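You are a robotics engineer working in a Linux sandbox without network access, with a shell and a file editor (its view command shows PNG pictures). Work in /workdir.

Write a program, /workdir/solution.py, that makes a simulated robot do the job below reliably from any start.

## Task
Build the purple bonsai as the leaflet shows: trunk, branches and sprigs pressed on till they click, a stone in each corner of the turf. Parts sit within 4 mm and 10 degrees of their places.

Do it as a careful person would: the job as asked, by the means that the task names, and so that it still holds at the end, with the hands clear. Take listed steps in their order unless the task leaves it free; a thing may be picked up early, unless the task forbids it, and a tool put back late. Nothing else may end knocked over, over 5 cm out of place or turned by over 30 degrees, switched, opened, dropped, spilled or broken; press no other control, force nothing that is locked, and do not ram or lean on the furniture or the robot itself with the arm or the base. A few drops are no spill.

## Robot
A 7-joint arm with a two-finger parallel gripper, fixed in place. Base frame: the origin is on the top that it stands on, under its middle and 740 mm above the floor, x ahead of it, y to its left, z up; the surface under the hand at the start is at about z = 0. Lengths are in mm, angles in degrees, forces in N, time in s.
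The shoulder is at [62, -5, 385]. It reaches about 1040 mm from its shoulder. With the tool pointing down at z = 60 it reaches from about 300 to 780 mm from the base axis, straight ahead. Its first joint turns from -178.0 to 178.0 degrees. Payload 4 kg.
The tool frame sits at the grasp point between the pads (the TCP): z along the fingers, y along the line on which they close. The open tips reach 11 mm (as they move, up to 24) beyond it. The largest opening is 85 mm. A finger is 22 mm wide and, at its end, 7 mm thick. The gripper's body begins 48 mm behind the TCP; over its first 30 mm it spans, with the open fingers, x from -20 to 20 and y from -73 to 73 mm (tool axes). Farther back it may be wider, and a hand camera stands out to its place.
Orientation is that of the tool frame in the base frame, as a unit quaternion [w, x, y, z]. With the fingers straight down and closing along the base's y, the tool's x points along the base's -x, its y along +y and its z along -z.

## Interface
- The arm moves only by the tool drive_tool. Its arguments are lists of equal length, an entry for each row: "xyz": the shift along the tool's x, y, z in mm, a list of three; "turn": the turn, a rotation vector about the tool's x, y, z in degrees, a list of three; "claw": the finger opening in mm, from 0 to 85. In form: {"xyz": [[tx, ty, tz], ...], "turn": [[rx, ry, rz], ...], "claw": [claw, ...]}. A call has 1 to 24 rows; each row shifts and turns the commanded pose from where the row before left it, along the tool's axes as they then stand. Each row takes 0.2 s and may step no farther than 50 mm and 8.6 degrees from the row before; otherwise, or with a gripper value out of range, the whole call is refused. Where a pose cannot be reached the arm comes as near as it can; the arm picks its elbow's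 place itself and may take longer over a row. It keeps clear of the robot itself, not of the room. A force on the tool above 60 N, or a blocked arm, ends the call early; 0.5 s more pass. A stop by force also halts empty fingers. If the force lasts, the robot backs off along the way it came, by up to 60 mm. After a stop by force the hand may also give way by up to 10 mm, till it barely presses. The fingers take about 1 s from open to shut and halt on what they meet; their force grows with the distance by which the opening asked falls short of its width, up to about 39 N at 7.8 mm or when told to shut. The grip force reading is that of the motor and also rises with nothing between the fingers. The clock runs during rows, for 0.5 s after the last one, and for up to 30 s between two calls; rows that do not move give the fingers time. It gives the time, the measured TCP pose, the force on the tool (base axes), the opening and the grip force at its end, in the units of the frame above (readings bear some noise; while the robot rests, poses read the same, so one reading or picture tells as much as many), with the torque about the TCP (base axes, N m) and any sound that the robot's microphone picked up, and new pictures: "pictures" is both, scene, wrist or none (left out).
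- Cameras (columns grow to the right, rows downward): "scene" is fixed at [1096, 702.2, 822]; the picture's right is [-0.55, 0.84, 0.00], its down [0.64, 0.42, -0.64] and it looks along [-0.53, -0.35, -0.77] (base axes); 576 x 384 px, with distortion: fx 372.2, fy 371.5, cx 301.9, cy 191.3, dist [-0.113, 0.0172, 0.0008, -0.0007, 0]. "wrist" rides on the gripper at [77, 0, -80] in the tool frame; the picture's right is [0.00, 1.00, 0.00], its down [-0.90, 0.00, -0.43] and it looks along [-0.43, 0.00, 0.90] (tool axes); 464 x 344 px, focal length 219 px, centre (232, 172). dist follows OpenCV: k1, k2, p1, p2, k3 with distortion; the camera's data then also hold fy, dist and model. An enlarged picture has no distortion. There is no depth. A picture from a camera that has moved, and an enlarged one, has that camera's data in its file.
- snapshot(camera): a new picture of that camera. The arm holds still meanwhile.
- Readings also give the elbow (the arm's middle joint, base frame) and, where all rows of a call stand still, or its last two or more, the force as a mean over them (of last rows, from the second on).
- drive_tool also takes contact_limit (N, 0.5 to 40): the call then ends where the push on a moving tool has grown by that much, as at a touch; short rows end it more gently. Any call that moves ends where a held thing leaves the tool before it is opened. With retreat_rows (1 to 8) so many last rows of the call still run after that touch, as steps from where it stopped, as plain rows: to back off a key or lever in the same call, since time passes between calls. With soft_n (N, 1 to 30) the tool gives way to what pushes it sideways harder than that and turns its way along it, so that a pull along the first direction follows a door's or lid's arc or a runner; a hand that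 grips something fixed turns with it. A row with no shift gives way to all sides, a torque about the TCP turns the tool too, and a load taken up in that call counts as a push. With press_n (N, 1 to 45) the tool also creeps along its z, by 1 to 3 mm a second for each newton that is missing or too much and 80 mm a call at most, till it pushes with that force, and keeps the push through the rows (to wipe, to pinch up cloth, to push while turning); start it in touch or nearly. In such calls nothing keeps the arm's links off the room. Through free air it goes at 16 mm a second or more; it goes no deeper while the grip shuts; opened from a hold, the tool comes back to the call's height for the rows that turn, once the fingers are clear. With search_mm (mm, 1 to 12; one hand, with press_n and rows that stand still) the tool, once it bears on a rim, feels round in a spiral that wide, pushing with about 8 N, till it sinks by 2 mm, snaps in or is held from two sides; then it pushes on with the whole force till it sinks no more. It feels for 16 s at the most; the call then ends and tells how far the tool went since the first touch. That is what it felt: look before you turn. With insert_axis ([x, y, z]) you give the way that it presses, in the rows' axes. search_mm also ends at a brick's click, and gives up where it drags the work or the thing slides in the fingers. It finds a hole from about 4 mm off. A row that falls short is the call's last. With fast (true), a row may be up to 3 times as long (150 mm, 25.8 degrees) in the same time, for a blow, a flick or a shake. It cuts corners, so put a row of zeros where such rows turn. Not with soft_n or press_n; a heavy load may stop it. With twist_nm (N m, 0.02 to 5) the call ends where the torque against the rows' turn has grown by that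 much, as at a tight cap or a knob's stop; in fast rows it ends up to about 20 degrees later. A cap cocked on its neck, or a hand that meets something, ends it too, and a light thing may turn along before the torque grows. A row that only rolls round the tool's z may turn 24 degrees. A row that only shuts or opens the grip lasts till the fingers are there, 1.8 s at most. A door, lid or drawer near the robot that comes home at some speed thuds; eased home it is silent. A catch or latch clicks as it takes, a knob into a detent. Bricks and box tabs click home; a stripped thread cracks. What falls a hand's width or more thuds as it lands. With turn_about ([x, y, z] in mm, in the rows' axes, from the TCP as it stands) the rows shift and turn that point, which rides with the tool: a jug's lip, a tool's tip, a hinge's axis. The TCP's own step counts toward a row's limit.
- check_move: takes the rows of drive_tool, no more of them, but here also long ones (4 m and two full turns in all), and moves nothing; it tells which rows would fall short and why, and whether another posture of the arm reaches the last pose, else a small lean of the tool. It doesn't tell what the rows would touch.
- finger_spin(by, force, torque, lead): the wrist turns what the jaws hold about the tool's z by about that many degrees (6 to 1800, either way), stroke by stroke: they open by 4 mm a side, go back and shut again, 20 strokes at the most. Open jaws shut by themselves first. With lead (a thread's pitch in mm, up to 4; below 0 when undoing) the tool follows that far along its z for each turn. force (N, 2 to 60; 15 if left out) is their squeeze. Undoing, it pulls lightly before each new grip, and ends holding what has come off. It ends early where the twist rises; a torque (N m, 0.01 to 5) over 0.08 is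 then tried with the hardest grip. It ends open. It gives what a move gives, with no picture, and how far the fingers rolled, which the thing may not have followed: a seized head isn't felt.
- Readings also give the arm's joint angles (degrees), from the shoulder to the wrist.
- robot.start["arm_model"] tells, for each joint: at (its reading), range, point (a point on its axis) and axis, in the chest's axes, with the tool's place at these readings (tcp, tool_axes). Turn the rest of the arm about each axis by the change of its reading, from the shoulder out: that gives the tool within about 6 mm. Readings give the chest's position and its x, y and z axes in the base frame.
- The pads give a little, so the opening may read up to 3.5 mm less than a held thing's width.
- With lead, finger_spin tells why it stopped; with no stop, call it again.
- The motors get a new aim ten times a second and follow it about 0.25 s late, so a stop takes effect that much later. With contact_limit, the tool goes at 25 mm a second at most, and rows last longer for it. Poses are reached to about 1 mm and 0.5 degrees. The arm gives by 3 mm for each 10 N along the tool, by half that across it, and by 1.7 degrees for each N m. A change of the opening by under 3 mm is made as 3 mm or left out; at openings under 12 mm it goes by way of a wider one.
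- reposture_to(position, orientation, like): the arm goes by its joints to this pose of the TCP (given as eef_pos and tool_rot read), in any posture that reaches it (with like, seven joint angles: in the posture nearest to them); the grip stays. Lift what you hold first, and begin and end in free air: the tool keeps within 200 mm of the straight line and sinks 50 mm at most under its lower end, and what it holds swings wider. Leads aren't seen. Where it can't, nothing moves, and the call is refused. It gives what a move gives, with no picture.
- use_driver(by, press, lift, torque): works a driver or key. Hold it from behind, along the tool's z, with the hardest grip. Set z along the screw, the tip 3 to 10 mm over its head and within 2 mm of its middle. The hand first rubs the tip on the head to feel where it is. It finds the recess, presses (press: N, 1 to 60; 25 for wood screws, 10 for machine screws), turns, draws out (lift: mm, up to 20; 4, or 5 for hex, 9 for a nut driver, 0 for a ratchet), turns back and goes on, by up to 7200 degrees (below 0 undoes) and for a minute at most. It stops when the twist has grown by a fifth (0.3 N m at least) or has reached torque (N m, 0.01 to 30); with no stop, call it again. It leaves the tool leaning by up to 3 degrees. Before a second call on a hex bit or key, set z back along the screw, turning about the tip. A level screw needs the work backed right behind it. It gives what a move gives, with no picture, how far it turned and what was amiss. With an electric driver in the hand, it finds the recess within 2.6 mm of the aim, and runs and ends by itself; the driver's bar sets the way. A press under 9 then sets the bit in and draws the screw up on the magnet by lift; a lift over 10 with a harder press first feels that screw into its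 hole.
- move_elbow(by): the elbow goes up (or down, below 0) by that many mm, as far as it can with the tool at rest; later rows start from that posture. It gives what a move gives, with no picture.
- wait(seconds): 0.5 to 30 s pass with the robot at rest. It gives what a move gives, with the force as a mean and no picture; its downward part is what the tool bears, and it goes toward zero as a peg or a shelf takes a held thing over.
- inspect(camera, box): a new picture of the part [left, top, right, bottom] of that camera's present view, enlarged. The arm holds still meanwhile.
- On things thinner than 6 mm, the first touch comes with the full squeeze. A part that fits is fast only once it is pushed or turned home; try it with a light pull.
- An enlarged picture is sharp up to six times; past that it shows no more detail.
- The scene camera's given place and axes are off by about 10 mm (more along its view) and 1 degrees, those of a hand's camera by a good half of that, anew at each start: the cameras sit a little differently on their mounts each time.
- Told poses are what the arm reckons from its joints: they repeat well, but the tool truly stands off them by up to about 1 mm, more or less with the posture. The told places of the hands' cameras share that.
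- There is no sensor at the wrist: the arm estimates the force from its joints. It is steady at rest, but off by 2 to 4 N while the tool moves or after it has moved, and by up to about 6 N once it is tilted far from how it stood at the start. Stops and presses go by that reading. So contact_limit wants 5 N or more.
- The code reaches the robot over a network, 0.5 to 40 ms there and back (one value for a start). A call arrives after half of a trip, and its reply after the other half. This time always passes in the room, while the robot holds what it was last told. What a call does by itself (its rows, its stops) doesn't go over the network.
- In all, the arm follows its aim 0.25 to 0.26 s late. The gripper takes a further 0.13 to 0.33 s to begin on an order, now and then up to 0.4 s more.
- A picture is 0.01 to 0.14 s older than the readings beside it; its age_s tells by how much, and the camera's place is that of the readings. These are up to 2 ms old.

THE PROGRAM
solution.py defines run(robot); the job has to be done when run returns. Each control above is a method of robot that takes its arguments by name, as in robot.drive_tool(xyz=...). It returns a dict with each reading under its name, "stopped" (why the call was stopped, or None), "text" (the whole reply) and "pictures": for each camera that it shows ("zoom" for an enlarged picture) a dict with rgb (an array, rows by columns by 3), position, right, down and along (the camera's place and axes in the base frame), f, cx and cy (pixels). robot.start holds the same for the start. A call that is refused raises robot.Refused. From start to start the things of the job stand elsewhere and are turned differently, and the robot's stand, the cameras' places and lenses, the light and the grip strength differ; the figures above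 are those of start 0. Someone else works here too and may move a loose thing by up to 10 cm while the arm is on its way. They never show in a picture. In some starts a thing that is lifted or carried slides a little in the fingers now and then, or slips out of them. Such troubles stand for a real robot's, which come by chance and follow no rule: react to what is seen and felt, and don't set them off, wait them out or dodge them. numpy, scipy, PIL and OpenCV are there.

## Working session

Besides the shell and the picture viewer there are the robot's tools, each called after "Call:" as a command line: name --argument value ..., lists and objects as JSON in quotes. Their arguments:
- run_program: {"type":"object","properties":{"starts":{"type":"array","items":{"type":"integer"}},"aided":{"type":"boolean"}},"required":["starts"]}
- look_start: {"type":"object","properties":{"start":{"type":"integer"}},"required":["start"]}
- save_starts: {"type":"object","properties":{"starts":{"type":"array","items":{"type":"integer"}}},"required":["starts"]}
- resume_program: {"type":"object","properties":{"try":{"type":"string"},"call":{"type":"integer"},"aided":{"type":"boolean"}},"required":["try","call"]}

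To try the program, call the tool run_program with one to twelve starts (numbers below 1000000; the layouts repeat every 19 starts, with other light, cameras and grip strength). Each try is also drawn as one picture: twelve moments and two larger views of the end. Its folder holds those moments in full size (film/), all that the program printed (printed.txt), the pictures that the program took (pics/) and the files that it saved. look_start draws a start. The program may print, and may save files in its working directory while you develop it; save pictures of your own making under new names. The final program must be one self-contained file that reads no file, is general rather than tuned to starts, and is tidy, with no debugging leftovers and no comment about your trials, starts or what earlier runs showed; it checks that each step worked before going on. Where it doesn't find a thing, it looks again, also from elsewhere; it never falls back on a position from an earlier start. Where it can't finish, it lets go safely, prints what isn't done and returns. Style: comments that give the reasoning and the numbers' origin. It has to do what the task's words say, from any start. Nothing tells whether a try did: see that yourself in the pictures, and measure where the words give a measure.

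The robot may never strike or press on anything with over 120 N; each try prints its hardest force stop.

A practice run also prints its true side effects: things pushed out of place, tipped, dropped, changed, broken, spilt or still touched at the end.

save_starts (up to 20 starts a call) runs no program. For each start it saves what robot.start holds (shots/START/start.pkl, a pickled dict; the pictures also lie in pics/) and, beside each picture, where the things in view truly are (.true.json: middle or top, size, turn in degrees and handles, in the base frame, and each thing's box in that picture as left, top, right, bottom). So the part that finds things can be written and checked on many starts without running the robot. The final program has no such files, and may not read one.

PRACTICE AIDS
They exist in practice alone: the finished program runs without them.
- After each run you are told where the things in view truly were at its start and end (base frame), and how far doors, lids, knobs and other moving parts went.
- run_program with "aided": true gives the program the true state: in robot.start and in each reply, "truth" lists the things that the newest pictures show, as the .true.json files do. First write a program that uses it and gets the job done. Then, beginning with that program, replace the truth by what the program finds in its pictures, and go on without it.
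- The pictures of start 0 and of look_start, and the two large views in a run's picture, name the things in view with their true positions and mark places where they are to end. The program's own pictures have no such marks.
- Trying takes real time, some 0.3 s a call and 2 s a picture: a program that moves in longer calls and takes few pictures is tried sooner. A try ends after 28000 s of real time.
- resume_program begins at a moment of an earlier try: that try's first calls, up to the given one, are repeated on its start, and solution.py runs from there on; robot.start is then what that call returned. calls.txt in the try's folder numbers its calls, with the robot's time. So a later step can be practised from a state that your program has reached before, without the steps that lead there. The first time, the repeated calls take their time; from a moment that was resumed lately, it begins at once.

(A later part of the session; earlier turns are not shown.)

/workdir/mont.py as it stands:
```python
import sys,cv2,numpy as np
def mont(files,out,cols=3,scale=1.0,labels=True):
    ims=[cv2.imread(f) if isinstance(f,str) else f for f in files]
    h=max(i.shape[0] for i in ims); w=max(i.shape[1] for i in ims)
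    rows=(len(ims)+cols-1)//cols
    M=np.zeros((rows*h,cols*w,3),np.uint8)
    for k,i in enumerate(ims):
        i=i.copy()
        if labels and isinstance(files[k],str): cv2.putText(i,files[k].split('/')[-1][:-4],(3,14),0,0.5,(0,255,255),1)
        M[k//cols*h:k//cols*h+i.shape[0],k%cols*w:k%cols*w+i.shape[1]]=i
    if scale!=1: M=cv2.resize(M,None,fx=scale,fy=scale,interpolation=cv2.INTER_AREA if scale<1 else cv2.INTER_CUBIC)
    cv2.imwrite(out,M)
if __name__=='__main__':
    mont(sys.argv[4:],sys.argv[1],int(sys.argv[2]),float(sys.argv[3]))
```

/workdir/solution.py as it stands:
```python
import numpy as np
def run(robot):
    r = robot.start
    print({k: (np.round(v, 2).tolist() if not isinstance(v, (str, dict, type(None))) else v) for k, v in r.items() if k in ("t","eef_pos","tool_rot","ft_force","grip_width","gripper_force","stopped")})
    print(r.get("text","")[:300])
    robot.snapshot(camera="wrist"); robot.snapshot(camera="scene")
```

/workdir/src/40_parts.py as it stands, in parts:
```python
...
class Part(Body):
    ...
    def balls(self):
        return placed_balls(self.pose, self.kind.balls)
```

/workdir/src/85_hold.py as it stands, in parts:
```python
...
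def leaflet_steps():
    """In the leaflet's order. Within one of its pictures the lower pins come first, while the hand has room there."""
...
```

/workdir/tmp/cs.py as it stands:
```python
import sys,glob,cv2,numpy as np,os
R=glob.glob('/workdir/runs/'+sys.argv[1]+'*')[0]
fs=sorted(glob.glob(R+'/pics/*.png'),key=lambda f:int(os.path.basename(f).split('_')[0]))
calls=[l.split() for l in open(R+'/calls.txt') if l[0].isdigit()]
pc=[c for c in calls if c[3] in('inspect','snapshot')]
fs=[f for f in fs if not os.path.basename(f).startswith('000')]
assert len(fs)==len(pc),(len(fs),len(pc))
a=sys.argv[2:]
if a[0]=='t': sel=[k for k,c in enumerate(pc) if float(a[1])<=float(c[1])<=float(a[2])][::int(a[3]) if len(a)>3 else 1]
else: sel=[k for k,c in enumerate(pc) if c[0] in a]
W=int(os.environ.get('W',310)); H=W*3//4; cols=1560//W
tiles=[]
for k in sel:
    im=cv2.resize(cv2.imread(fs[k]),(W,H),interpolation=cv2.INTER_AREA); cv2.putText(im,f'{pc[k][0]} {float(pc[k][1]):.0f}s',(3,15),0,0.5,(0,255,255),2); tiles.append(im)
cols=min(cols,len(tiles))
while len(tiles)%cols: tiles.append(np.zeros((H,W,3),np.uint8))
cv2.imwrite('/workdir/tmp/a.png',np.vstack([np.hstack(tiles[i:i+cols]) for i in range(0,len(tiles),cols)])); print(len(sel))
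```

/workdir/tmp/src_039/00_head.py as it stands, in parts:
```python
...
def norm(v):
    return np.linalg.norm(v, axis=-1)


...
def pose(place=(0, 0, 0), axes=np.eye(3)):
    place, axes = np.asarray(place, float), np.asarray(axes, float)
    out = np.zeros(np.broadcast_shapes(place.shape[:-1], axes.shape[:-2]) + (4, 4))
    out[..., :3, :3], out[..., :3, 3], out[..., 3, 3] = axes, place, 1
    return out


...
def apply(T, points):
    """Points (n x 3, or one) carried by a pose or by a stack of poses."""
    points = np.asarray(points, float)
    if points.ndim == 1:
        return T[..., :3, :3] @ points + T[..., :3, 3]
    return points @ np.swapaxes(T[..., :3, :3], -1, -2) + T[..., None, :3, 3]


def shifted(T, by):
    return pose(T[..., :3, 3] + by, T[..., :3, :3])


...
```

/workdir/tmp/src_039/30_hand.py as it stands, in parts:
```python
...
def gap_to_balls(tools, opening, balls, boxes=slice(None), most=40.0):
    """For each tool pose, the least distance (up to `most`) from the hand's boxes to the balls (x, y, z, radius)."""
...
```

View /workdir/tmp/a.png

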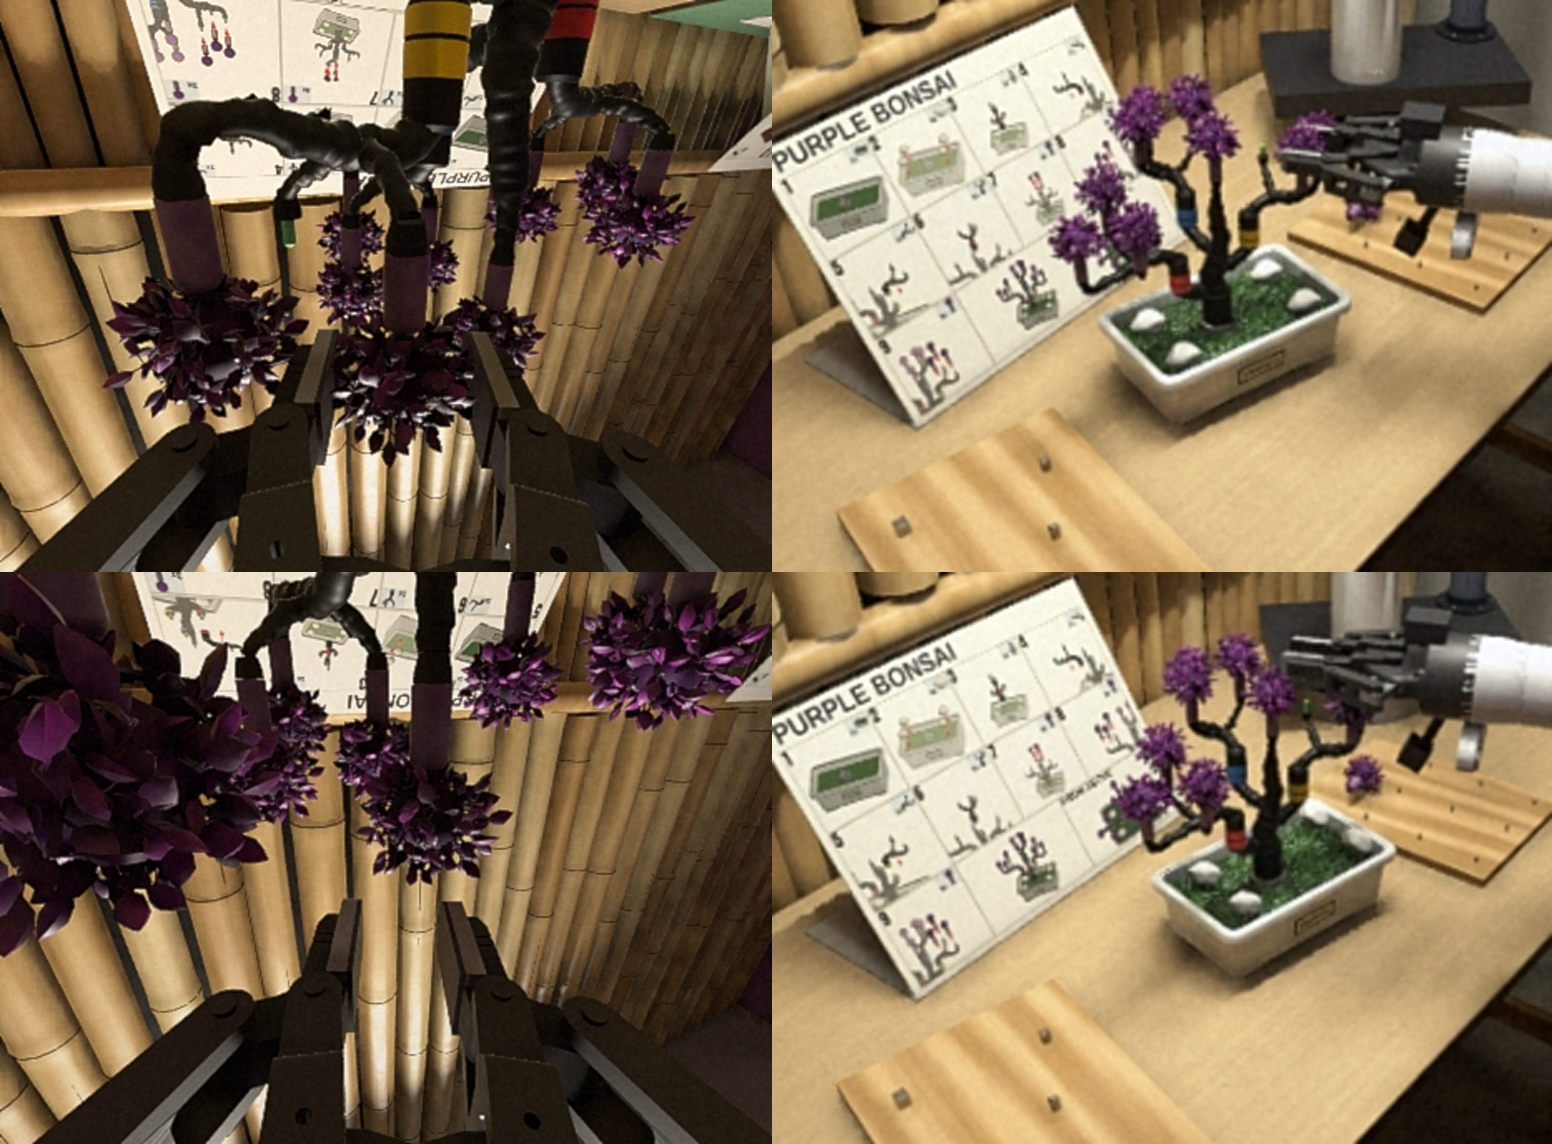

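```bash
cd /workdir && cat > exp/x_lift2.py <<'EOF'
import numpy as np
def show(tag, r):
    print(tag, np.round(r["eef_pos"],1).tolist(), np.round(r["ft_force"],1).tolist(), np.round(r["moment"],2).tolist(), r["grip_width"], r["gripper_force"], (r["stopped"] or "")[:40])
def run(robot):
    W = 53
    show("open", robot.drive_tool(xyz=[[0,0,0]], turn=[[0,0,0]], claw=[W]))
    robot.snapshot(camera="wrist")
    for k in range(4):
        show("up", robot.drive_tool(xyz=[[-4.3,0,0]]*3+[[0,0,0]], turn=[[0,0,0]]*4, claw=[W]*4))
        robot.snapshot(camera="wrist"); robot.snapshot(camera="scene")
EOF
cp exp/x_lift2.py solution.py
```

```text
(no output)
```

Call:
resume_program --try "053_start119" --call 1025

```text
start 119: the program ran to its end; ended at 1610 s after 14 calls; force stops 0; side effects: none; picture: runs/056_start119/film.png
truly, at the start (base frame, mm): tree planter middle [536.0, -228.0, 41.0], turned 119.0 degrees; marble stone middle [731.0, -210.0, 10.0], turned 103.0 degrees; marble stone middle [351.0, -240.0, 10.0], turned 115.0 degrees; marble stone middle [565.0, -43.0, 10.0], turned -154.0 degrees; marble stone middle [690.0, -164.0, 10.0], turned -90.0 degrees; wrapped trunk middle [822.0, -583.0, 35.0], turned -73.0 degrees; long branch middle [800.0, -441.0, 50.0], turned 121.0 degrees; short branch middle [940.0, -411.0, 33.0], turned -171.0 degrees; forked branch middle [636.0, -541.0, 20.0], turned 52.0 degrees; round sprig middle [524.0, 137.0, 21.0], turned 39.0 degrees; round sprig middle [384.0, 253.0, 21.0], turned -156.0 degrees; round sprig middle [396.0, 127.0, 35.0], turned 97.0 degrees; round sprig middle [633.0, 30.0, 21.0], turned -23.0 degrees; round sprig middle [442.0, -109.0, 21.0], turned -26.0 degrees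; round sprig middle [515.0, 5.0, 21.0], turned 81.0 degrees; round sprig middle [686.0, -38.0, 21.0], turned 79.0 degrees
truly, at the end (base frame, mm): tree planter middle [536.0, -222.0, 41.0], turned 122.0 degrees; marble stone middle [546.0, -301.0, 66.0], turned 122.0 degrees; marble stone middle [467.0, -177.0, 66.0], turned 118.0 degrees; marble stone middle [525.0, -141.0, 66.0], turned 119.0 degrees; marble stone middle [604.0, -267.0, 66.0], turned 126.0 degrees; wrapped trunk middle [526.0, -238.0, 153.0], turned 121.0 degrees; long branch middle [587.0, -305.0, 163.0], turned 121.0 degrees; short branch middle [498.0, -161.0, 182.0], turned 122.0 degrees; forked branch middle [477.0, -272.0, 203.0], turned 120.0 degrees; round sprig middle [444.0, -291.0, 240.0], turned -20.0 degrees; round sprig middle [614.0, -350.0, 201.0], turned 119.0 degrees; round sprig middle [500.0, -295.0, 255.0], turned -1.0 degrees; round sprig middle [465.0, -243.0, 259.0], turned 17.0 degrees; round sprig middle [620.0, -295.0, 213.0], turned -22.0 degrees; round sprig middle [475.0, -123.0, 218.0], turned 19.0 degrees; round sprig middle [527.0, -143.0, 231.0], turned -17.0 degrees
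open [537.3, -142.5, 243.0] [6.4, 0.4, 0.9] [0.04, -0.63, 0.24] 51.9 0.0 
up [535.1, -140.6, 245.8] [1.2, 0.2, -13.7] [-0.07, -1.04, 0.0] 52.8 0.2 
up [535.0, -139.9, 267.3] [1.0, 3.6, 1.0] [-0.15, -0.45, 0.01] 52.8 0.0 
up [534.9, -139.9, 279.8] [1.0, 2.7, 1.0] [-0.16, -0.36, -0.11] 52.8 0.2 
up [534.9, -140.0, 292.5] [1.4, 3.2, 1.7] [-0.03, -0.47, -0.08] 52.8 0.1
```

```bash
cd /workdir; cat > exp/x_lift3.py <<'EOF'
import numpy as np
from scipy.spatial.transform import Rotation
def show(tag, r):
    print(tag, np.round(r["eef_pos"],1).tolist(), np.round(r["ft_force"],1).tolist(), r["grip_width"], (r["stopped"] or "")[:40])
    return r
def run(robot):
    W = 53
    w,x,y,z = robot.start["tool_rot"]; R = Rotation.from_quat([x,y,z,w]).as_matrix()
    def go(tag, d, n=2, **k):
        s = (R.T @ np.array(d, float) / n).tolist()
        return show(tag, robot.drive_tool(xyz=[s]*n+[[0,0,0]], turn=[[0,0,0]]*(n+1), claw=[W]*(n+1), **k))
    r = show("open", robot.drive_tool(xyz=[[0,0,0]], turn=[[0,0,0]], claw=[W]))
    r = go("up", [0,0,5]); r = go("down", [0,0,-5])
    for k in range(6):
        r = go("back", -5*R[:,2])
    r = go("back", -30*R[:,2], 4)
EOF
cp exp/x_lift3.py solution.py
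```

```text
(no output)
```

Call:
resume_program --try "053_start119" --call 1025

```text
start 119: the program ran to its end; ended at 1615 s after 10 calls; force stops 0; side effects: tree sprig7 is still touched; tree sprig6 is still touched; picture: runs/057_start119/film.png
truly, at the start (base frame, mm): tree planter middle [536.0, -228.0, 41.0], turned 119.0 degrees; marble stone middle [731.0, -210.0, 10.0], turned 103.0 degrees; marble stone middle [351.0, -240.0, 10.0], turned 115.0 degrees; marble stone middle [565.0, -43.0, 10.0], turned -154.0 degrees; marble stone middle [690.0, -164.0, 10.0], turned -90.0 degrees; wrapped trunk middle [822.0, -583.0, 35.0], turned -73.0 degrees; long branch middle [800.0, -441.0, 50.0], turned 121.0 degrees; short branch middle [940.0, -411.0, 33.0], turned -171.0 degrees; forked branch middle [636.0, -541.0, 20.0], turned 52.0 degrees; round sprig middle [524.0, 137.0, 21.0], turned 39.0 degrees; round sprig middle [384.0, 253.0, 21.0], turned -156.0 degrees; round sprig middle [396.0, 127.0, 35.0], turned 97.0 degrees; round sprig middle [633.0, 30.0, 21.0], turned -23.0 degrees; round sprig middle [442.0, -109.0, 21.0], turned -26.0 degrees; round sprig middle [515.0, 5.0, 21.0], turned 81.0 degrees; round sprig middle [686.0, -38.0, 21.0], turned 79.0 degrees
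truly, at the end (base frame, mm): tree planter middle [521.0, -214.0, 62.0], turned 111.0 degrees; marble stone middle [519.0, -287.0, 103.0], turned 112.0 degrees; marble stone middle [466.0, -151.0, 83.0], turned 108.0 degrees; marble stone middle [530.0, -128.0, 74.0], turned 109.0 degrees; marble stone middle [582.0, -266.0, 92.0], turned 116.0 degrees; wrapped trunk middle [518.0, -208.0, 176.0], turned 110.0 degrees; long branch middle [566.0, -282.0, 196.0], turned 111.0 degrees; short branch middle [508.0, -122.0, 191.0], turned 111.0 degrees; forked branch middle [469.0, -221.0, 234.0], turned 109.0 degrees; round sprig middle [436.0, -226.0, 275.0], turned -31.0 degrees; round sprig middle [587.0, -324.0, 239.0], turned 108.0 degrees; round sprig middle [491.0, -238.0, 287.0], turned -13.0 degrees; round sprig middle [467.0, -181.0, 283.0], turned 5.0 degrees; round sprig middle [605.0, -271.0, 240.0], turned -33.0 degrees; round sprig middle [495.0, -74.0, 219.0], turned 7.0 degrees; round sprig middle [545.0, -102.0, 233.0], turned -29.0 degrees
open [537.3, -142.5, 243.0] [6.4, 0.4, 0.9] 51.9 
up [537.0, -142.0, 243.5] [5.8, -0.9, -4.3] 51.9 
down [537.1, -142.0, 243.3] [5.5, 0.8, 4.5] 52.5 
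back [537.5, -140.9, 243.4] [3.0, -6.1, 4.4] 51.9 
back [537.0, -137.2, 243.4] [-1.4, -7.2, 5.6] 52.5 
back [538.0, -133.3, 243.9] [-1.9, -8.4, 7.5] 52.5 
back [539.7, -129.2, 244.5] [-1.5, -8.8, 9.5] 52.5 
back [541.6, -125.0, 244.9] [-2.6, -8.7, 10.8] 52.5 
back [543.5, -119.7, 245.0] [-2.6, -8.8, 10.6] 52.5 
back [554.7, -90.2, 244.8] [-2.1, -7.4, 10.4] 52.5
```

```bash
cd /workdir && cp exp/final_049.py solution.py; ls runs | grep -E "^04[0345]" | tr '\n' ' '; f=runs/040_start120/log.txt; grep -n "=====" $f | tail -4; awk '/===== sprig 2 on the short/,/===== sprig . on the short/' $f | head -5; n=$(grep -n "===== sprig" $f | tail -2 | head -1 | cut -d: -f1); sed -n "$n,\$p" $f | grep -v -E "dq|reposture|stock|truth" | sed -n 18,60p | cut -c1-190; cat src/30_hand.py; grep -n "SPRIG\b" src/40_parts.py
```

```text
040_start101 040_start120 043_start11 043_start2 044_start12 044_start15 044_start3 044_start7 045_start12 045_start15 1641:1178 ===== sprig 3 on the long branch
1738:1245 ===== sprig 1 on the short branch
1914:1415 ===== sprig 2 on the short branch
2000:1472 ===== sprig 3 on the short branch
1415 ===== sprig 2 on the short branch
1431 drive_tool {} -> t1673 [367.8, 314.3, 60.5] F[0.7, 0.2, 1.6] w55.9 joints allow a turn about the tool's z of: [180.0, -200.0]
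1432 drive_tool {'contact_limit': 7} -> t1675 [367.1, 286.3, 34.8] F[-0.2, 1.3, 2.7] w55.9 joints allow a turn about the tool's z of: [180.0, -200.0]
1435 drive_tool {} -> t1677 [367.6, 286.7, 35.7] F[-0.8, 1.2, 5.0] w31.2 joints allow a turn about the tool's z of: [180.0, -200.0]
1436 wait {'seconds': 0.5} -> t1678 [367.7, 286.7, 35.7] F[-0.7, 1.3, 5.0] w31.2 
1438 drive_tool {'contact_limit': 25} -> t1681 [367.2, 286.7, 75.0] F[-0.3, 0.4, -0.9] w31.2 joints allow a turn about the tool's z of: [180.0, -200.0]
1439 wait {'seconds': 0.5} -> t1682 [367.1, 286.6, 74.7] F[-0.3, 0.4, -1.0] w31.2 
1439 picture 188 held f497
1439    in hand tries 1 score 0.76
1439 in hand [ 1.6 -2.6 -0.5] [65.4 -0.6 61.7] match 0.78 41
1439 STATE held16 t 1682.0
1440 picture 189 watch f1175
1440 watch [0.1 0.5 0. ] 0.0 match 0.65 725
1440 bring [1.4 1.6 1.7 1.8] 19 0.9548255935209464
1440 route 2 miss 0.0 [   6.   51.    0.   64. -149. -100. -143.] True
1451 wait {'seconds': 0.5} -> t1694 [525.3, -111.4, 298.8] F[0.4, 0.3, -0.5] w42.2 
1452 picture 190 held f496
1452    in hand tries 1 score 0.81
1452 in hand [-0.9  0.3 -0.4] [-0.6 -0.1  0.6] match 0.82 44
1453 drive_tool {} -> t1695 [525.5, -111.8, 277.3] F[-0.4, -1.7, 1.8] w42.2 joints allow a turn about the tool's z of: [50.0, -330.0]
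1454 picture 191 lineup f833
1454 picture 192 lineup f2281
1454    registered 0.58 725
1454    registered 0.50 36
1454 line up: held [0.1 0.1 0. ] [-0.5  0.1  0.6] match 0.95 [69] target [-1.8  1.1 -0.7] match 0.78 [63] doubt (1.5, 0.6) pic 191
1455 aimed [ 0.  0. -0.]
1456 drive_tool {} -> t1697 [524.0, -109.8, 272.0] F[-0.2, -2.2, 2.0] w42.2 joints allow a turn about the tool's z of: [50.0, -340.0]
1460 drive_tool {'contact_limit': 6} -> t1700 [524.1, -109.4, 259.3] F[0.2, 0.0, 4.2] w42.2 joints allow a turn about the tool's z of: [50.0, -340.0] | stopped in row 12: the force on the to
1460 touch at [-0.1  0.7  2.1]
1462 wait {'seconds': 0.5} -> t1701 [524.1, -109.3, 259.3] F[0.1, 0.1, 4.2] w42.2 
1464 drive_tool {'press_n': 9, 'insert_axis': [0.7232280600784954, -0.019455968282135527, 0.6903351638250083]} -> t1702 [524.4, -109.4, 258.8] F[-1.0, 0.9, 8.6] w42.2 joints allow a turn abo
1464 pressed 9 4.1 [0. 0. 0.]
1466 drive_tool {'press_n': 13, 'insert_axis': [0.7241997080759002, -0.015995841081318907, 0.6894047547637614]} -> t1703 [524.3, -109.2, 258.0] F[-1.8, 0.5, 13.0] w42.2 joints allow a turn a
1466 pressed 13 3.3 [-0.4  0.3  0. ]
1468 drive_tool {} -> t1704 [524.1, -109.4, 258.2] F[0.0, -0.7, 3.3] w42.2 joints allow a turn about the tool's z of: [50.0, -340.0]
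1469 drive_tool {} -> t1705 [524.2, -109.8, 257.6] F[0.4, 0.3, 0.8] w53.6 joints allow a turn about the tool's z of: [50.0, -340.0]
1470 drive_tool {} -> t1707 [524.1, -109.4, 310.2] F[0.4, 0.0, -0.4] w53.6 joints allow a turn about the tool's z of: [50.0, -330.0]
1471 drive_tool {} -> t1709 [524.1, -109.3, 310.1] F[0.3, 0.0, -0.4] w0.0 joints allow a turn about the tool's z of: [50.0, -330.0]
1471 wait {'seconds': 0.5} -> t1710 [524.1, -109.3, 310.1] F[0.4, 0.0, -0.4] w0.0 
1472 drive_tool {} -> t1711 [524.1, -109.3, 310.1] F[0.4, 0.0, -0.5] w30.0 joints allow a turn about the tool's z of: [50.0, -330.0]
1472 STATE done16 t 1711.2
1472 ===== sprig 3 on the short branch
1473 wait {'seconds': 0.5} -> t1712 [524.1, -109.3, 310.1] F[0.4, -0.1, -0.4] w30.0 
1473 ranks [2.4]
# ---------------------------------------------------------------- the gripper

def tip_depth(opening):
    """How far the fingertips reach beyond the TCP: they ride on 57 mm links, from 11 mm when open to 24 when shut."""
    return np.sqrt(57.15 ** 2 - (opening / 2 - 5.5) ** 2) - 32.55


@lru_cache(None)
def hand_boxes(opening):
    """The hand as boxes (low corner, high corner) in the tool frame, measured in pictures of it. Pads come first."""
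    h, t = opening / 2, tip_depth(opening)
    finger = [[(-11, h, t - 38), (11, h + 6.5, t)],  # pad
              [(-8, h + 6.5, t - 38), (8, h + 12.7, t - 8)],  # the finger behind it
              [(-19.5, h, t - 56), (19.5, h + 17, t - 38)],  # inner knuckle
              [(-14, h + 17, t - 56), (14, h + 33, t - 39)],  # outer knuckle
              [(-20, h, -95), (20, max(h + 33, 66), t - 56)]]  # linkage
    boxes = []
    for low, high in finger:
        boxes += [[low, high], [(low[0], -high[1], low[2]), (high[0], -low[1], high[2])]]
    boxes += [[(-20, -43, -95), (20, 43, -48)],  # palm
              [(-32, -40, -100), (32, 40, -62)],  # housing
              [(-38, -38, -250), (38, 38, -92)],  # wrist
              [(-57, -19, -122), (-36, 19, -80)],  # box on the wrist's back
              [(36, -20, -125), (101, 20, -74)],  # hand camera and its bracket
              [(30, -47, -178), (82, 47, -125)]]  # the arm's own camera housing
    return np.array(boxes, float)


@lru_cache(None)
def hand_corners(opening):
    return np.vstack([block(*box.T) for box in hand_boxes(opening)])


def hand_body(opening):
    """The fingers and the palm as the hand camera sees them: they hide a little more than their boxes."""
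    solids = [block(*zip(low - 1, high + 1)) for low, high in hand_boxes(round(opening))[:8]]
    solids.append(block((-20, 26), (-85, 85), (-56, -46)))
    return screen_of(solids, held=True)


def robot_body(kin, q, opening):
    """The whole robot as the scene camera sees it, with room for that camera's own error."""
    tool, points, _ = kin.chain(q)
    ball = np.vstack([drum(0, 0, -45, 45, 40, count=8), ring([0, 0, 0], 60, 8)])
    joints = [[60, 0, 140], points[1], points[3], points[5], tool[:3, 3] - 220 * tool[:3, 2]]
    solids = [np.vstack([ball + a, ball + b]) for a, b in zip(joints, joints[1:])]
    solids += [apply(tool, block(*zip(low - 0.5, high + 0.5))) for low, high in hand_boxes(round(opening))]
    solids += [block((-97, 123), (-135, 220), (50, 104)), drum(-55, 175, 100, 600, 35, count=8)]
    return screen_of(solids)


def gap_to_balls(tools, opening, balls, boxes=slice(None), most=40.0):
    """For each tool pose, the least distance (up to `most`) from the hand's boxes to the balls (x, y, z, radius)."""
    gaps = np.full(len(tools), most)
    low, high = hand_boxes(opening)[boxes].astype(np.float32).transpose(1, 0, 2)
    for first in range(0, len(tools), 256):
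        some = tools[first:first + 256]
        local = apply(inv(some), balls[:, :3]).astype(np.float32)
        roomy = (most + balls[:, 3:]).astype(np.float32)
        which, ball = np.nonzero(np.all((local > low.min(0) - roomy) & (local < high.max(0) + roomy), -1))
        points, least = local[which, ball], np.full(len(which), np.inf, np.float32)
        for a, b in zip(low, high):
            outside = np.maximum(np.maximum(a - points, points - b), 0)
            least = np.minimum(least, np.einsum("nk,nk->n", outside, outside))
        np.minimum.at(gaps, first + which, np.sqrt(least) - balls[ball, 3])
    return gaps


101:        if self is SPRIG:
257:PLANTER, STONE, TRUNK, SPRIG = planter_kind(), stone_kind(), trunk_kind(), sprig_kind()
281:        heart = CROWN if self.kind is SPRIG else self.kind.middle
```

```bash
cd /workdir && sed -n 1,288p src/40_parts.py
```

```text
PIN_LENGTH, PEG_LENGTH = 11.5, 13.0
ALL_ROUND = np.arange(0, 360, 15.0)


def drum_balls(x, y, low, high, radius):
    """Balls (x, y, z, radius) that fill an upright cylinder, for collision checks."""
    r = min(radius, (high - low) / 2, max(0.42 * radius, 4.0))
    levels = np.linspace(low + r, high - r, int((high - low - 2 * r) / r) + 2)
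    count = int(np.ceil(2 * np.pi * (radius - r) / r)) if radius - r > 2 else 0
    if count == 0:
        return np.array([[x, y, z, radius] for z in np.clip(levels, low + radius / 2, high - radius / 2)])
    middles = np.vstack([ring([x, y, z], radius - r, count) for z in levels] + [[x, y, low + r], [x, y, high - r]])
    return np.column_stack([middles, np.full(len(middles), r)])


def chain_balls(chain, spacing=4.0):
    chain = np.asarray(chain, float)
    along = np.r_[0, np.cumsum(norm(np.diff(chain[:, :3], axis=0)))]
    at = np.linspace(0, along[-1], int(along[-1] / spacing) + 2)
    return np.column_stack([np.interp(at, along, column) for column in chain.T])


def loop_balls(corners, radius, spacing):
    return chain_balls([(*corner, radius) for corner in (*corners, corners[0])], spacing)


def placed_balls(T, balls):
    return np.column_stack([apply(T, balls[:, :3]), balls[:, 3]])


def grips_on(middle, axis, width, cost, depths=(6, 13)):
    """Ways to pinch a cylinder: the closing line turned round its axis, the fingers leant about that line (at 0
    they point against the axis), their tips so deep past the middle. A slanting pad reaches deeper with its corner,
    so its tip may stay short. Rows of (tool pose, width, cost)."""
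    axis = unit(axis)
    first = frame_zy(-axis, EY if abs(axis[1]) < 0.9 else EX)
    grips = []
    for lean in np.arange(-120, 121, 15.0):  # no hand gets at a part's place from below
        across, along = abs(np.sin(np.radians(lean))), abs(np.cos(np.radians(lean)))
        for depth in depths:
            least = depth == min(depths)
            depth -= 9 * along * least * (across > 0.6)
            grips += [(pose(middle, rot(axis * turn) @ first @ rot([0, lean, 0])) @ pose([0, 0, depth - tip_depth(width)]),
                       width, cost + 0.4 * least) for turn in ALL_ROUND]
    return grips


def presses_on(top, width, turns, leans):
    """Ways to set the fingertips' lowest edge on a level face, with what stands on it (so wide) between them."""
    return [(pose(top, rot(turn * UP) @ rot(180 * EX) @ rot(lean * EY)) @ pose([11 * np.sign(lean), 0, -tip_depth(width)]),
             width, abs(lean) / 15) for turn in turns for lean in leans]


def columns(rows):
    return dict(zip(("tool", "width", "cost"), map(np.array, zip(*rows))))


class Kind:
    """A sort of part: its look, its bulk, and how to hold it. The `firm` grips serve to put it in its place, the
    `presses` to push it home from above. The `holds` (x, y, z, radius) are where it can be pinched anyhow, to lay
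    it down another way."""

    def __init__(self, name, shape, balls, firm=(), holds=(), presses=(), spare=12, pins=(), core=None, collars=()):
        self.name, self.shape, self.balls, self.spare, self.pins = name, shape, np.vstack(balls), spare, pins
        self.firm, self.presses, self.holds = columns(firm), columns(presses), np.array(holds, float)
        self.core, self.collars = core, dict(collars)
        self.middle = (self.balls[:, :3].min(0) + self.balls[:, :3].max(0)) / 2
        self.reach = np.max(norm(self.balls[:, :3] - self.middle) + self.balls[:, 3])

    @cached_property
    def grips(self):
        return self.pinches(*self.firm.values())

    def pinches(self, tools, widths, costs):
        """Those grips that really pinch the part, and whose hand clears it when coming in `spare` mm wider."""
        # Limbs are bent and knotty: the pads meet whatever stands out most between them.
        x, y, z = apply(inv(tools), self.balls[:, :3]).transpose(2, 0, 1)
        tip = tip_depth(widths)[:, None]
        aside = np.hypot(np.maximum(np.abs(x) - 11, 0), np.maximum(np.abs(z - tip + 19) - 19, 0))
        between_pads = (aside < self.balls[:, 3]) & (np.abs(y) < widths[:, None] / 2 + 8)
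        bulge = np.sqrt(np.maximum(self.balls[:, 3] ** 2 - aside ** 2, 0))
        high, low = np.where(between_pads, y + bulge, -99).max(1), np.where(between_pads, y - bulge, 99).min(1)
        knotty = high - low - widths
        tools = tools @ pose(np.outer((high + low) / 2 * (knotty > 1), EY))
        free = knotty < (9 if self is STONE else 6)
        widths = widths + 3 * np.ceil(np.maximum(knotty - 1, 0) / 3)
        for width in np.unique(widths[free]):
            rows = free & (widths == width)
            gaps = [gap_to_balls(tools[rows], width, self.balls, slice(2, None), most=5) + 1]
            gaps += [gap_to_balls(tools[rows] @ pose([0, 0, -back]), width + self.spare, self.balls, most=5)
                     for back in (0, 15, 30, 50)]
            free[rows] = np.min(gaps, 0) > 2.5
        return dict(tool=tools[free], width=widths[free], cost=(costs + 0.2 * np.maximum(knotty, 0))[free])

    @cached_property
    def rests(self):
        """The poses in which it lies on a level top at z = 0, its middle over the origin. They are the faces of its
        hull that have the centre of mass well inside. A sprig lies on its crown's side."""
        if self is STONE:
            return np.eye(4)[None]
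        if self is SPRIG:
            return pose([-30, 0, 21.5], rot(90 * EY) @ axis_turns(UP, np.array([0, 35, 145, 180, 215, 325])))
        corners = np.vstack([corners for _, corners in self.shape.pieces(np.array([1e4, 0, 0]))])
        centre = np.average(self.balls[:, :3], 0, self.balls[:, 3] ** 2)
        faces_down = []
        for plane in ConvexHull(corners).equations:
            T = pose(axes=frame_zy(-plane[:3], unit([0.31, 0.83, 0.47])).T)
            points = apply(T, corners - centre)
            feet = points[points[:, 2] < points[:, 2].min() + 0.5, :2]
            inside = -ConvexHull(feet, qhull_options="QJ").equations[:, 2].max() if len(feet) > 3 else 0
            if inside > 7 and -points[:, 2].min() < 42:  # with less it rolls off the socket's round edge
                faces_down.append((inside, shifted(T, np.r_[-apply(T, self.middle)[:2], -apply(T, corners)[:, 2].min()])))
        rests = []
        for _, T in sorted(faces_down, key=lambda face: -face[0]):
            if all(angle_between(T[2, :3], other[2, :3]) > 20 for other in rests):
                rests.append(T)
        return np.array(rests)

    def on_table(self, axes):
        """The pose with these axes in which it touches a level top at z = 0, its middle over the origin."""
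        balls = placed_balls(pose(axes=axes), self.balls)
        return pose(-np.r_[(axes @ self.middle)[:2], np.min(balls[:, 2] - balls[:, 3])], axes)

    @cached_property
    def on_edge(self):
        """A branch that lies upside down is 130 degrees from lying on its side, more than the hand can turn it over
        a table. Let go in these poses, on the end of a side twig, it tips the rest of the way by itself."""
        ups = np.vstack([heading(np.array([-105, 105]), elevation) for elevation in (0, 15, 30)])
        return np.array([self.on_table(frame_zy(up, EX).T) for up in ups])

    @cached_property
    def propped(self):
        """On a bare top a branch rolls over. With its main limb on a board's edge it stands on its socket, leaning by
        under 10 degrees. This is that pose, with the origin under the point that bears on the board."""
        for lean in np.arange(0, 15, 0.25):
            T = nudged(np.eye(4), [0, 0, 0, 0, lean, 0], 10.4 * EX)
            x, y, z, radius = min(placed_balls(T, chain_balls(self.shape.limbs[0])), key=lambda ball: ball[2] - ball[3])
            if z - radius < BOARD_TOP:
                return shifted(T, [-x, -y, 0])


def twig_solids(x, y, z):
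    """A twig's end: a black cup with its top at z, and the green pin on it."""
    return [("green", drum(x, y, z, z + PIN_LENGTH, 2.35, count=16)), ("black", drum(x, y, z - 7.8, z, 4.35, 5.75, 16))]


def twig_balls(x, y, z):
    return np.vstack([chain_balls([(x, y, z, 2.4), (x, y, z + PIN_LENGTH - 2, 2.4)], 3), [x, y, z - 3.5, 6]])


def limb_holds(limbs):
    return [(*ball[:3], round(ball[3])) for limb in limbs for ball in chain_balls(limb, 9)[1:] if ball[3] > 3]


def branch_kind(name, colour, limbs, pins):
    """Held by its socket, a branch takes the press straight along the peg. Held by its main limb, it can only be set
    on the peg, and best with the socket near by and on the hand camera's side."""
    solids = [(colour, drum(0, 0, 0, 10.2, 10.37)), ("black", drum(0, 0, 10.2, 25, 10.15))]
    balls = [drum_balls(0, 0, 0, 25, 10.3)] + [chain_balls(limb) for limb in limbs] + [twig_balls(*pin) for pin in pins]
    holds = limb_holds(limbs) + [(0, 0, z, 10.5) for z in (6, 10, 14, 18)] + [(x, y, z - 3, 5.5) for x, y, z in pins]
    firm = grips_on([0, 0, 15], UP, 21, 0)
    for before, ball, after in zip(*(np.array(limbs[0])[k:] for k in range(3))):
        if 15 < ball[0] < 62:
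            firm += [(tool, width, cost + 2.0 * (tool[0, 0] > 0))
                     for tool, width, cost in grips_on(ball[:3], (after - before)[:3], 12, 2.5 + ball[0] / 30, (8,))]
    return Kind(name, Shape(solids + [s for pin in pins for s in twig_solids(*pin)], limbs), balls, firm, holds,
                presses_on([2, 0, 25], 13, (0, 180), np.arange(-18, 19, 3)), pins=pins, collars={colour: (0, 0, 5)})


# The tops of the trunk's collars, with the heading of the branch that goes on each; and its own pin.
STUBS = {"red": ((-40, 0, 62), 180), "yellow": ((42, 0, 82), 0), "blue": ((-2, 42, 102), 90)}
TRUNK_TIP = (0, -12, 166)


def trunk_kind():
    """It is held by its upper stem, as the planter's rim leaves no room at its foot. Held by a collar, it can only
    be set on its peg: a push so far off the axis would jam it."""
    solids = [("black", drum(0, 0, 0, 39, 15.5))] + twig_solids(*TRUNK_TIP)
    balls = [drum_balls(0, 0, 0, 39, 15.5), twig_balls(*TRUNK_TIP)] + [chain_balls(limb) for limb in TRUNK_LIMBS]
    holds = limb_holds(TRUNK_LIMBS) + [(0, 0, z, 15.5) for z in (8, 16, 24, 32)] + [(*(TRUNK_TIP - 3 * UP), 5.5)]
    stem = np.array(TRUNK_LIMBS[0])
    firm = [grip for k in (7, 10, 11) for grip in grips_on(stem[k, :3], stem[k + 1, :3] - stem[k - 1, :3], round(2 * stem[k, 3]), 0)]
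    for colour, ((x, y, z), _) in STUBS.items():
        solids += [(colour, drum(x, y, z - 7.9, z, 10.45)), ("black", drum(x, y, z - 12.9, z - 7.9, 7.5, 10.05)),
                   ("hidden", block((x - 4.3, x + 4.3), (y - 4.3, y + 4.3), (z, z + PEG_LENGTH)))]  # mirrors its surroundings
        balls += [drum_balls(x, y, z - 10, z, 10.45), drum_balls(x, y, z, z + PEG_LENGTH, 5)]
        holds += 2 * [(x, y, z - 4, 10.5)] + [(x, y, z + 6, 4.5)]
        firm += grips_on([x, y, z - 4], UP, 21, 2.5, depths=(7, 12))
    return Kind("trunk", Shape(solids, TRUNK_LIMBS), balls, firm, holds, presses_on(TRUNK_TIP, 5, ALL_ROUND, (-15, 0, 15)),
                pins=[TRUNK_TIP], collars={colour: top - 4 * UP for colour, (top, _) in STUBS.items()})


CROWN = np.array([0, 0, 43.0])  # the middle of a sprig's crown, which is 42 mm thick and 36 mm long


def sprig_shape(squeeze=1.0, bush=1.0):
    """The smooth stem is what can be measured; the ragged crown only hides it. A grip flattens the stem too (along y)."""
    crown = [ring(CROWN + bush * z * UP, bush * radius, 16) for z, radius in ((-22, 12), (-15, 22), (0, 26), (15, 21), (22, 9))]
    return Shape([("lilac", drum(0, 0, 0, 22, 5.9) * [1, squeeze, 1]), ("hidden", drum(0, 0, 21, 28, 6.5, count=12)),
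                  ("leaves", np.vstack(crown))])


def sprig_kind():
    # Only a stem that leans toward the hand camera is seen past the crown.
    firm = [(tool, width, cost + 2.0 * np.clip(1 + tool[2, 0] / 0.4, 0, 1) + 1.0 * (tool[2, 2] > 0.1))
            for tool, width, cost in grips_on(CROWN, UP, 42, 0, depths=(8, 14))]
    return Kind("sprig", sprig_shape(), [drum_balls(0, 0, 24, 60, 21.5), drum_balls(0, 0, 0, 26, 6)], firm,
                [(0, 0, 35, 21), (*CROWN, 21), (0, 0, 51, 21), (0, 0, 8, 6)],
                presses_on([0, 0, 60], 0, ALL_ROUND, (-40, -20, 0, 20, 40)), spare=14)


def stone_kind():
    balls = [[x, y, 10, 10] for x in (-7, 0, 7) for y in (-3.3, 3.3)]
    # From above, as tilted pads would roll it. Across, it is widest 14 mm up, so the fingertips may stay above its
    # middle and clear the rim in a corner of the turf. Along, it is widest in the middle and squirts out of such a grip.
    firm = [(pose([0, 0, 10], rot(turn * UP) @ rot(180 * EX) @ rot(lean * EY)) @ pose([0, 0, depth - abs(lean) / 15 - tip_depth(width)]),
             width, cost + abs(lean) / 30)
            for turns, width, depth, cost in (((0, 180), 27, 2, 0), ((0, 180), 27, -1, 4), ((90, 270), 35, 3.5, 1))
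            for turn in turns for lean in (-30, -15, 0, 15, 30)]
    return Kind("stone", Shape([("stone", STONE_CORNERS)]), [balls], firm, [(0, 0, 10, 13.5)], spare=9)


def rounded(a, b, radius, z):
    """The outline of a level rectangle with half sides a and b and round corners."""
    return np.vstack([[sx * (a - radius), sy * (b - radius), z] + radius * heading(np.arange(0, 91, 15.0) + 90 * quarter)
                      for quarter, (sx, sy) in enumerate([(1, 1), (-1, 1), (-1, -1), (1, -1)])])


# The planter's origin is the middle of its foot; its label faces -y, and the peg stands 10 mm left of the middle.
TURF, RIM = 56.0, 73.7
TRUNK_SEAT = pose([-10, 0, 64.6])
STONE_PLACES = [pose([x, y, TURF]) for x in (-74, 74) for y in (-34, 34)]


def planter_kind():
    lip = np.vstack([rounded(113, 68.1, 12.6, RIM), rounded(114.7, 69.8, 14.3, RIM - 1.7), rounded(114.7, 69.8, 14.3, 58.4)])
    pot = np.vstack([rounded(108, 63, 14, 58.4), rounded(100, 55, 14, 0)])
    shape = Shape([("white", lip), ("hidden", pot), ("grey", drum(-10, 0, 64.4, 64.6, 19.2))])
    walls = [loop_balls(rounded(110.4, 65.4, 10, RIM - 4.5), 4.6, 5), loop_balls(rounded(108.5, 63.5, 10, 60), 6.3, 8)]
    return Kind("planter", shape, walls + [drum_balls(-10, 0, 52, 64.6, 19.2), drum_balls(-10, 0, 64, 82, 7.5)],
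                core=block((-108, 108), (-63, 63), (0, TURF - 1)))


def board_kind(name, a, b, pegs, radius):
    """A board 14 mm thick with half sides a and b, and pegs 13 mm high. Its edges are faint, hence 2 mm more bulk."""
    core = block((-a, a), (-b, b), (0, BOARD_TOP))
    balls = [loop_balls(block((5 - a, a - 5), (5 - b, b - 5), [7])[[0, 1, 3, 2]], 7, 6)]
    balls += [[[x, y, z, radius] for z in (17, 23)] for x, y in pegs]
    return Kind(name, Shape([]), balls, pins=[(x, y, BOARD_TOP + 4) for x, y in pegs], core=core)


BOARD_TOP = 14.0
BOARDS = [board_kind("sprig board", 100, 135, block((-75, 0, 75), (-112.5, -37.5, 37.5, 112.5), [0])[:, :2], 4),
          board_kind("branch board", 115, 150, [(-76, 85), (65, 75), (30, -6), (-33, -121)], 8)]


PLANTER, STONE, TRUNK, SPRIG = planter_kind(), stone_kind(), trunk_kind(), sprig_kind()
BRANCHES = {
    "red": branch_kind("long branch", "red", LONG_LIMBS, [(100, 0, 44), (57, 34, 56), (52, -34, 62)]),
    "yellow": branch_kind("short branch", "yellow", SHORT_LIMBS, [(84, 0, 42), (40, -34, 54), (42, 34, 60)]),
    "blue": branch_kind("forked branch", "blue", FORKED_LIMBS, [(72, 0, 44), (26, 31, 58), (30, -31, 62)])}


class Part(Body):
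    def __init__(self, kind, at, play=(4, 4, 4, 6, 6, 6)):
        super().__init__(kind.shape, at, play, pivot=kind.middle)
        self.kind, self.views = kind, []
        self.tried, self.failures = [], 0  # the grips that have failed on it, and how often it has as a whole

    @property
    def on_peg(self):
        """Whether it stands upright on a board."""
        return self.kind is not STONE and self.pose[2, 2] > 0.99 and abs(self.pose[2, 3] - BOARD_TOP) < 5

    @property
    def middle(self):
        return apply(self.pose, self.kind.middle)

    def is_at(self, other):
        """Whether two finds of a kind must be one and the same thing. A sprig's stem may have been mistaken."""
        heart = CROWN if self.kind is SPRIG else self.kind.middle
        return norm(apply(self.pose - other.pose, heart)) < 25

    @property
    def balls(self):
        return placed_balls(self.pose, self.kind.balls)
```

```bash
cd /workdir && cat > tmp/t70.py <<'EOF'
from dev import *
steps = leaflet_steps()
P = pose([536,-228,0], rot(119*UP))
tool = pose([535.1,-140.9,243.2], Rotation.from_quat([-0.58,-0.4,0.586,-0.4]).as_matrix())
for s in steps[-3:]:
    print(s.name, apply(P@s.seat,[0,0,30]).round(1))
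nb = Part(SPRIG, P@steps[-3].seat)
own = apply(P@steps[-2].seat,[0,0,43])
print('own crown in tool', apply(inv(tool), own).round(1), 'nb', apply(inv(tool), apply(nb.pose,[0,0,43])).round(1))
for d in (np.zeros(3), tool[:3,1]*apply(inv(tool), own)[1]):
  for w in (42,43.5,48,53):
    print(w, gap_to_balls(shifted(tool,d)[None], w, nb.balls).round(1))
print(SPRIG.balls[:,3].max(), len(SPRIG.balls))
# distances between all sprigs
S=[s for s in steps if s.kind is SPRIG]
for i,a in enumerate(S):
    print(a.name, [(j, round(norm((a.seat-b.seat)[:2,3])), round((b.seat-a.seat)[2,3])) for j,b in enumerate(S[:i]) if norm((a.seat-b.seat)[:2,3])<75])
EOF
cp tmp/t70.py tmp/x.py; python tmp/x.py 2>&1 || (cd /workdir && PYTHONPATH=. python tmp/x.py)
```

```text
sprig 1 on the short branch [ 479.8 -126.5  218.6]
sprig 2 on the short branch [ 530.8 -148.5  230.6]
sprig 3 on the short branch [ 470.4 -179.8  236.6]
own crown in tool [-0.3 -1.2  8.7] nb [ 11.9 -56.7   6.4]
42 [2.3]
43.5 [1.6]
48 [-0.7]
53 [-3.2]
42 [1.1]
43.5 [0.3]
48 [-1.9]
53 [-4.4]
9.03 35
sprig 1 on the forked branch []
sprig 2 on the forked branch [(0, 55, -14)]
sprig 3 on the forked branch [(0, 52, -18), (1, 62, -4)]
sprig 1 on the trunk []
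sprig 1 on the long branch []
sprig 2 on the long branch [(4, 55, -12)]
sprig 3 on the long branch [(1, 68, 36), (4, 59, -18), (5, 68, -6)]
sprig 1 on the short branch []
sprig 2 on the short branch [(7, 56, -12)]
sprig 3 on the short branch [(2, 67, 22), (7, 54, -18), (8, 68, -6)]
```

```bash
cd /workdir && W=256 python tmp/cs.py 053_start119 t 1490 1600
```

```text
15
```

View /workdir/tmp/a.png

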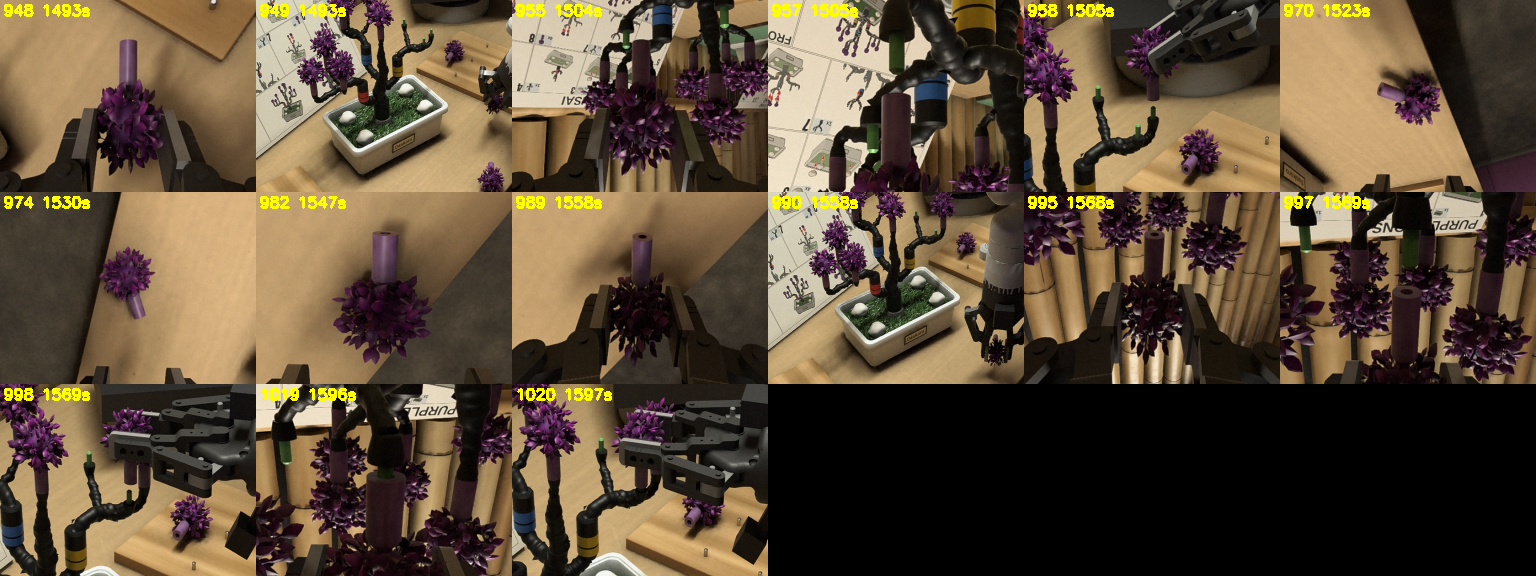

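```bash
cd /workdir && ls runs/0[34]*/ -d | tr '\n' ' '; ls runs/040_start120 | grep -c held; ls runs/040_start120 | head -30 | tr '\n' ' '; grep -n "def loadjob" -A18 dev.py; cat tmp/t64.py | head -60
```

```text
runs/030_start0/ runs/030_start1/ runs/030_start2/ runs/030_start5/ runs/031_start26/ runs/031_start27/ runs/031_start30/ runs/031_start32/ runs/031_start33/ runs/031_start34/ runs/032_start22/ runs/032_start28/ runs/032_start29/ runs/032_start31/ runs/032_start35/ runs/032_start36/ runs/033_start23/ runs/033_start25/ runs/033_start37/ runs/033_start45/ runs/033_start48/ runs/033_start54/ runs/034_start25/ runs/034_start37/ runs/034_start46/ runs/034_start49/ runs/034_start51/ runs/034_start52/ runs/035_start51/ runs/036_start51/ runs/037_start53/ runs/037_start56/ runs/037_start61/ runs/037_start67/ runs/037_start70/ runs/037_start73/ runs/038_start62/ runs/038_start72/ runs/038_start76/ runs/038_start78/ runs/038_start79/ runs/038_start89/ runs/039_start100/ runs/039_start101/ runs/039_start102/ runs/039_start103/ runs/039_start104/ runs/039_start105/ runs/040_start101/ runs/040_start120/ runs/041_start120/ runs/042_start120/ runs/043_start11/ runs/043_start2/ runs/044_start12/ runs/044_start15/ runs/044_start3/ runs/044_start7/ runs/045_start12/ runs/045_start15/ runs/046_start106/ runs/046_start107/ runs/046_start108/ runs/046_start109/ runs/047_start106/ runs/048_start120/ runs/049_start110/ runs/049_start111/ runs/049_start112/ runs/049_start113/ 18
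bench.pkl calls.txt done0.pkl done1.pkl done10.pkl done11.pkl done12.pkl done13.pkl done14.pkl done15.pkl done16.pkl done17.pkl done2.pkl done3.pkl done4.pkl done5.pkl done6.pkl done7.pkl done8.pkl done9.pkl film film.png held0.pkl held1.pkl held10.pkl held11.pkl held12.pkl held13.pkl held14.pkl held15.pkl 132:def loadjob(R,name):
133-    R=glob.glob(f'/workdir/runs/{R}*')[0]; S=pickle.load(open(f'{R}/{name}.pkl','rb')); steps=leaflet_steps()
134-    return load(FakeRobot(S.get('reading',S['start'])),f'{R}/{name}.pkl',steps),steps
135-def show(im,k=2):
136-    m=(im==(255,255,0)).all(-1); im[cv2.dilate(m.astype(np.uint8),np.ones((k,k)))>0]=(255,255,0); return im
import sys; sys.path.insert(0,'/workdir')
import dev
from dev import *
import os
from scipy.stats import norm as N
B={}
for f in sorted(glob.glob('/workdir/runs/0[34]*/held17.pkl')):
    r=f.split('/')[3]
    if r[:3] not in ('043','044','045','048') and os.path.exists(os.path.dirname(f)+'/held4.pkl'): B[int(r.split('start')[1])%19]=r
real=dev.find_route
def score(job,start,route):
    q=np.vstack([np.linspace(a,b,int(np.abs(b-a)@JOINT_WEIGHT/3)+2)[1:] for a,b in zip([start]+route,route)])
    p=job.kin.forward(q)[:,:3,3]
    return len(p),N.cdf(-job.to_edge(p)/(20+0.3*p[:,2])).sum(),job.in_planter(p,50).sum()
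for n in sorted(B):
    for k in (4,5,6,7,8,10,12,14,16,17):
        try: job,steps=loadjob(B[n],'held%d'%k)
        except Exception as e: continue
        step=[s for s in steps if s not in job.built][0]
        if job.held is None or job.held.kind is not step.kind: continue
        def both(kin,ob,start,goal,opening,load,allowed):
            t=time.process_time(); r=real(kin,ob,start,goal,opening,load,allowed); t0=time.process_time()-t
            if r:
                ends=kin.forward(np.array([start,goal]))[:,:3,3]
                room=lambda p: job.to_edge(p)-np.minimum(70+0.6*p[:,2],240)
                strict=lambda p: room(p)>np.minimum(0,(room(ends)-25+0.15*norm((p[:,None]-ends)[...,:2])).min(1))
                t=time.process_time(); s=real(kin,ob,start,goal,opening,load,strict); t1=time.process_time()-t
                print(n,k,int(s is not None),*np.round(score(job,start,r),2),*np.round(score(job,start,s or r),2),round(t0,1),round(t1,1),flush=True)
            return r
        dev.find_route=both; job.arm.follow=lambda r: None
        try: job.bring(job.planter.pose@step.seat@step.ways,2*step.ways[:,2,3],step.kind is SPRIG)
        except Exception as e: print('#',n,k,repr(e),flush=True)
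```

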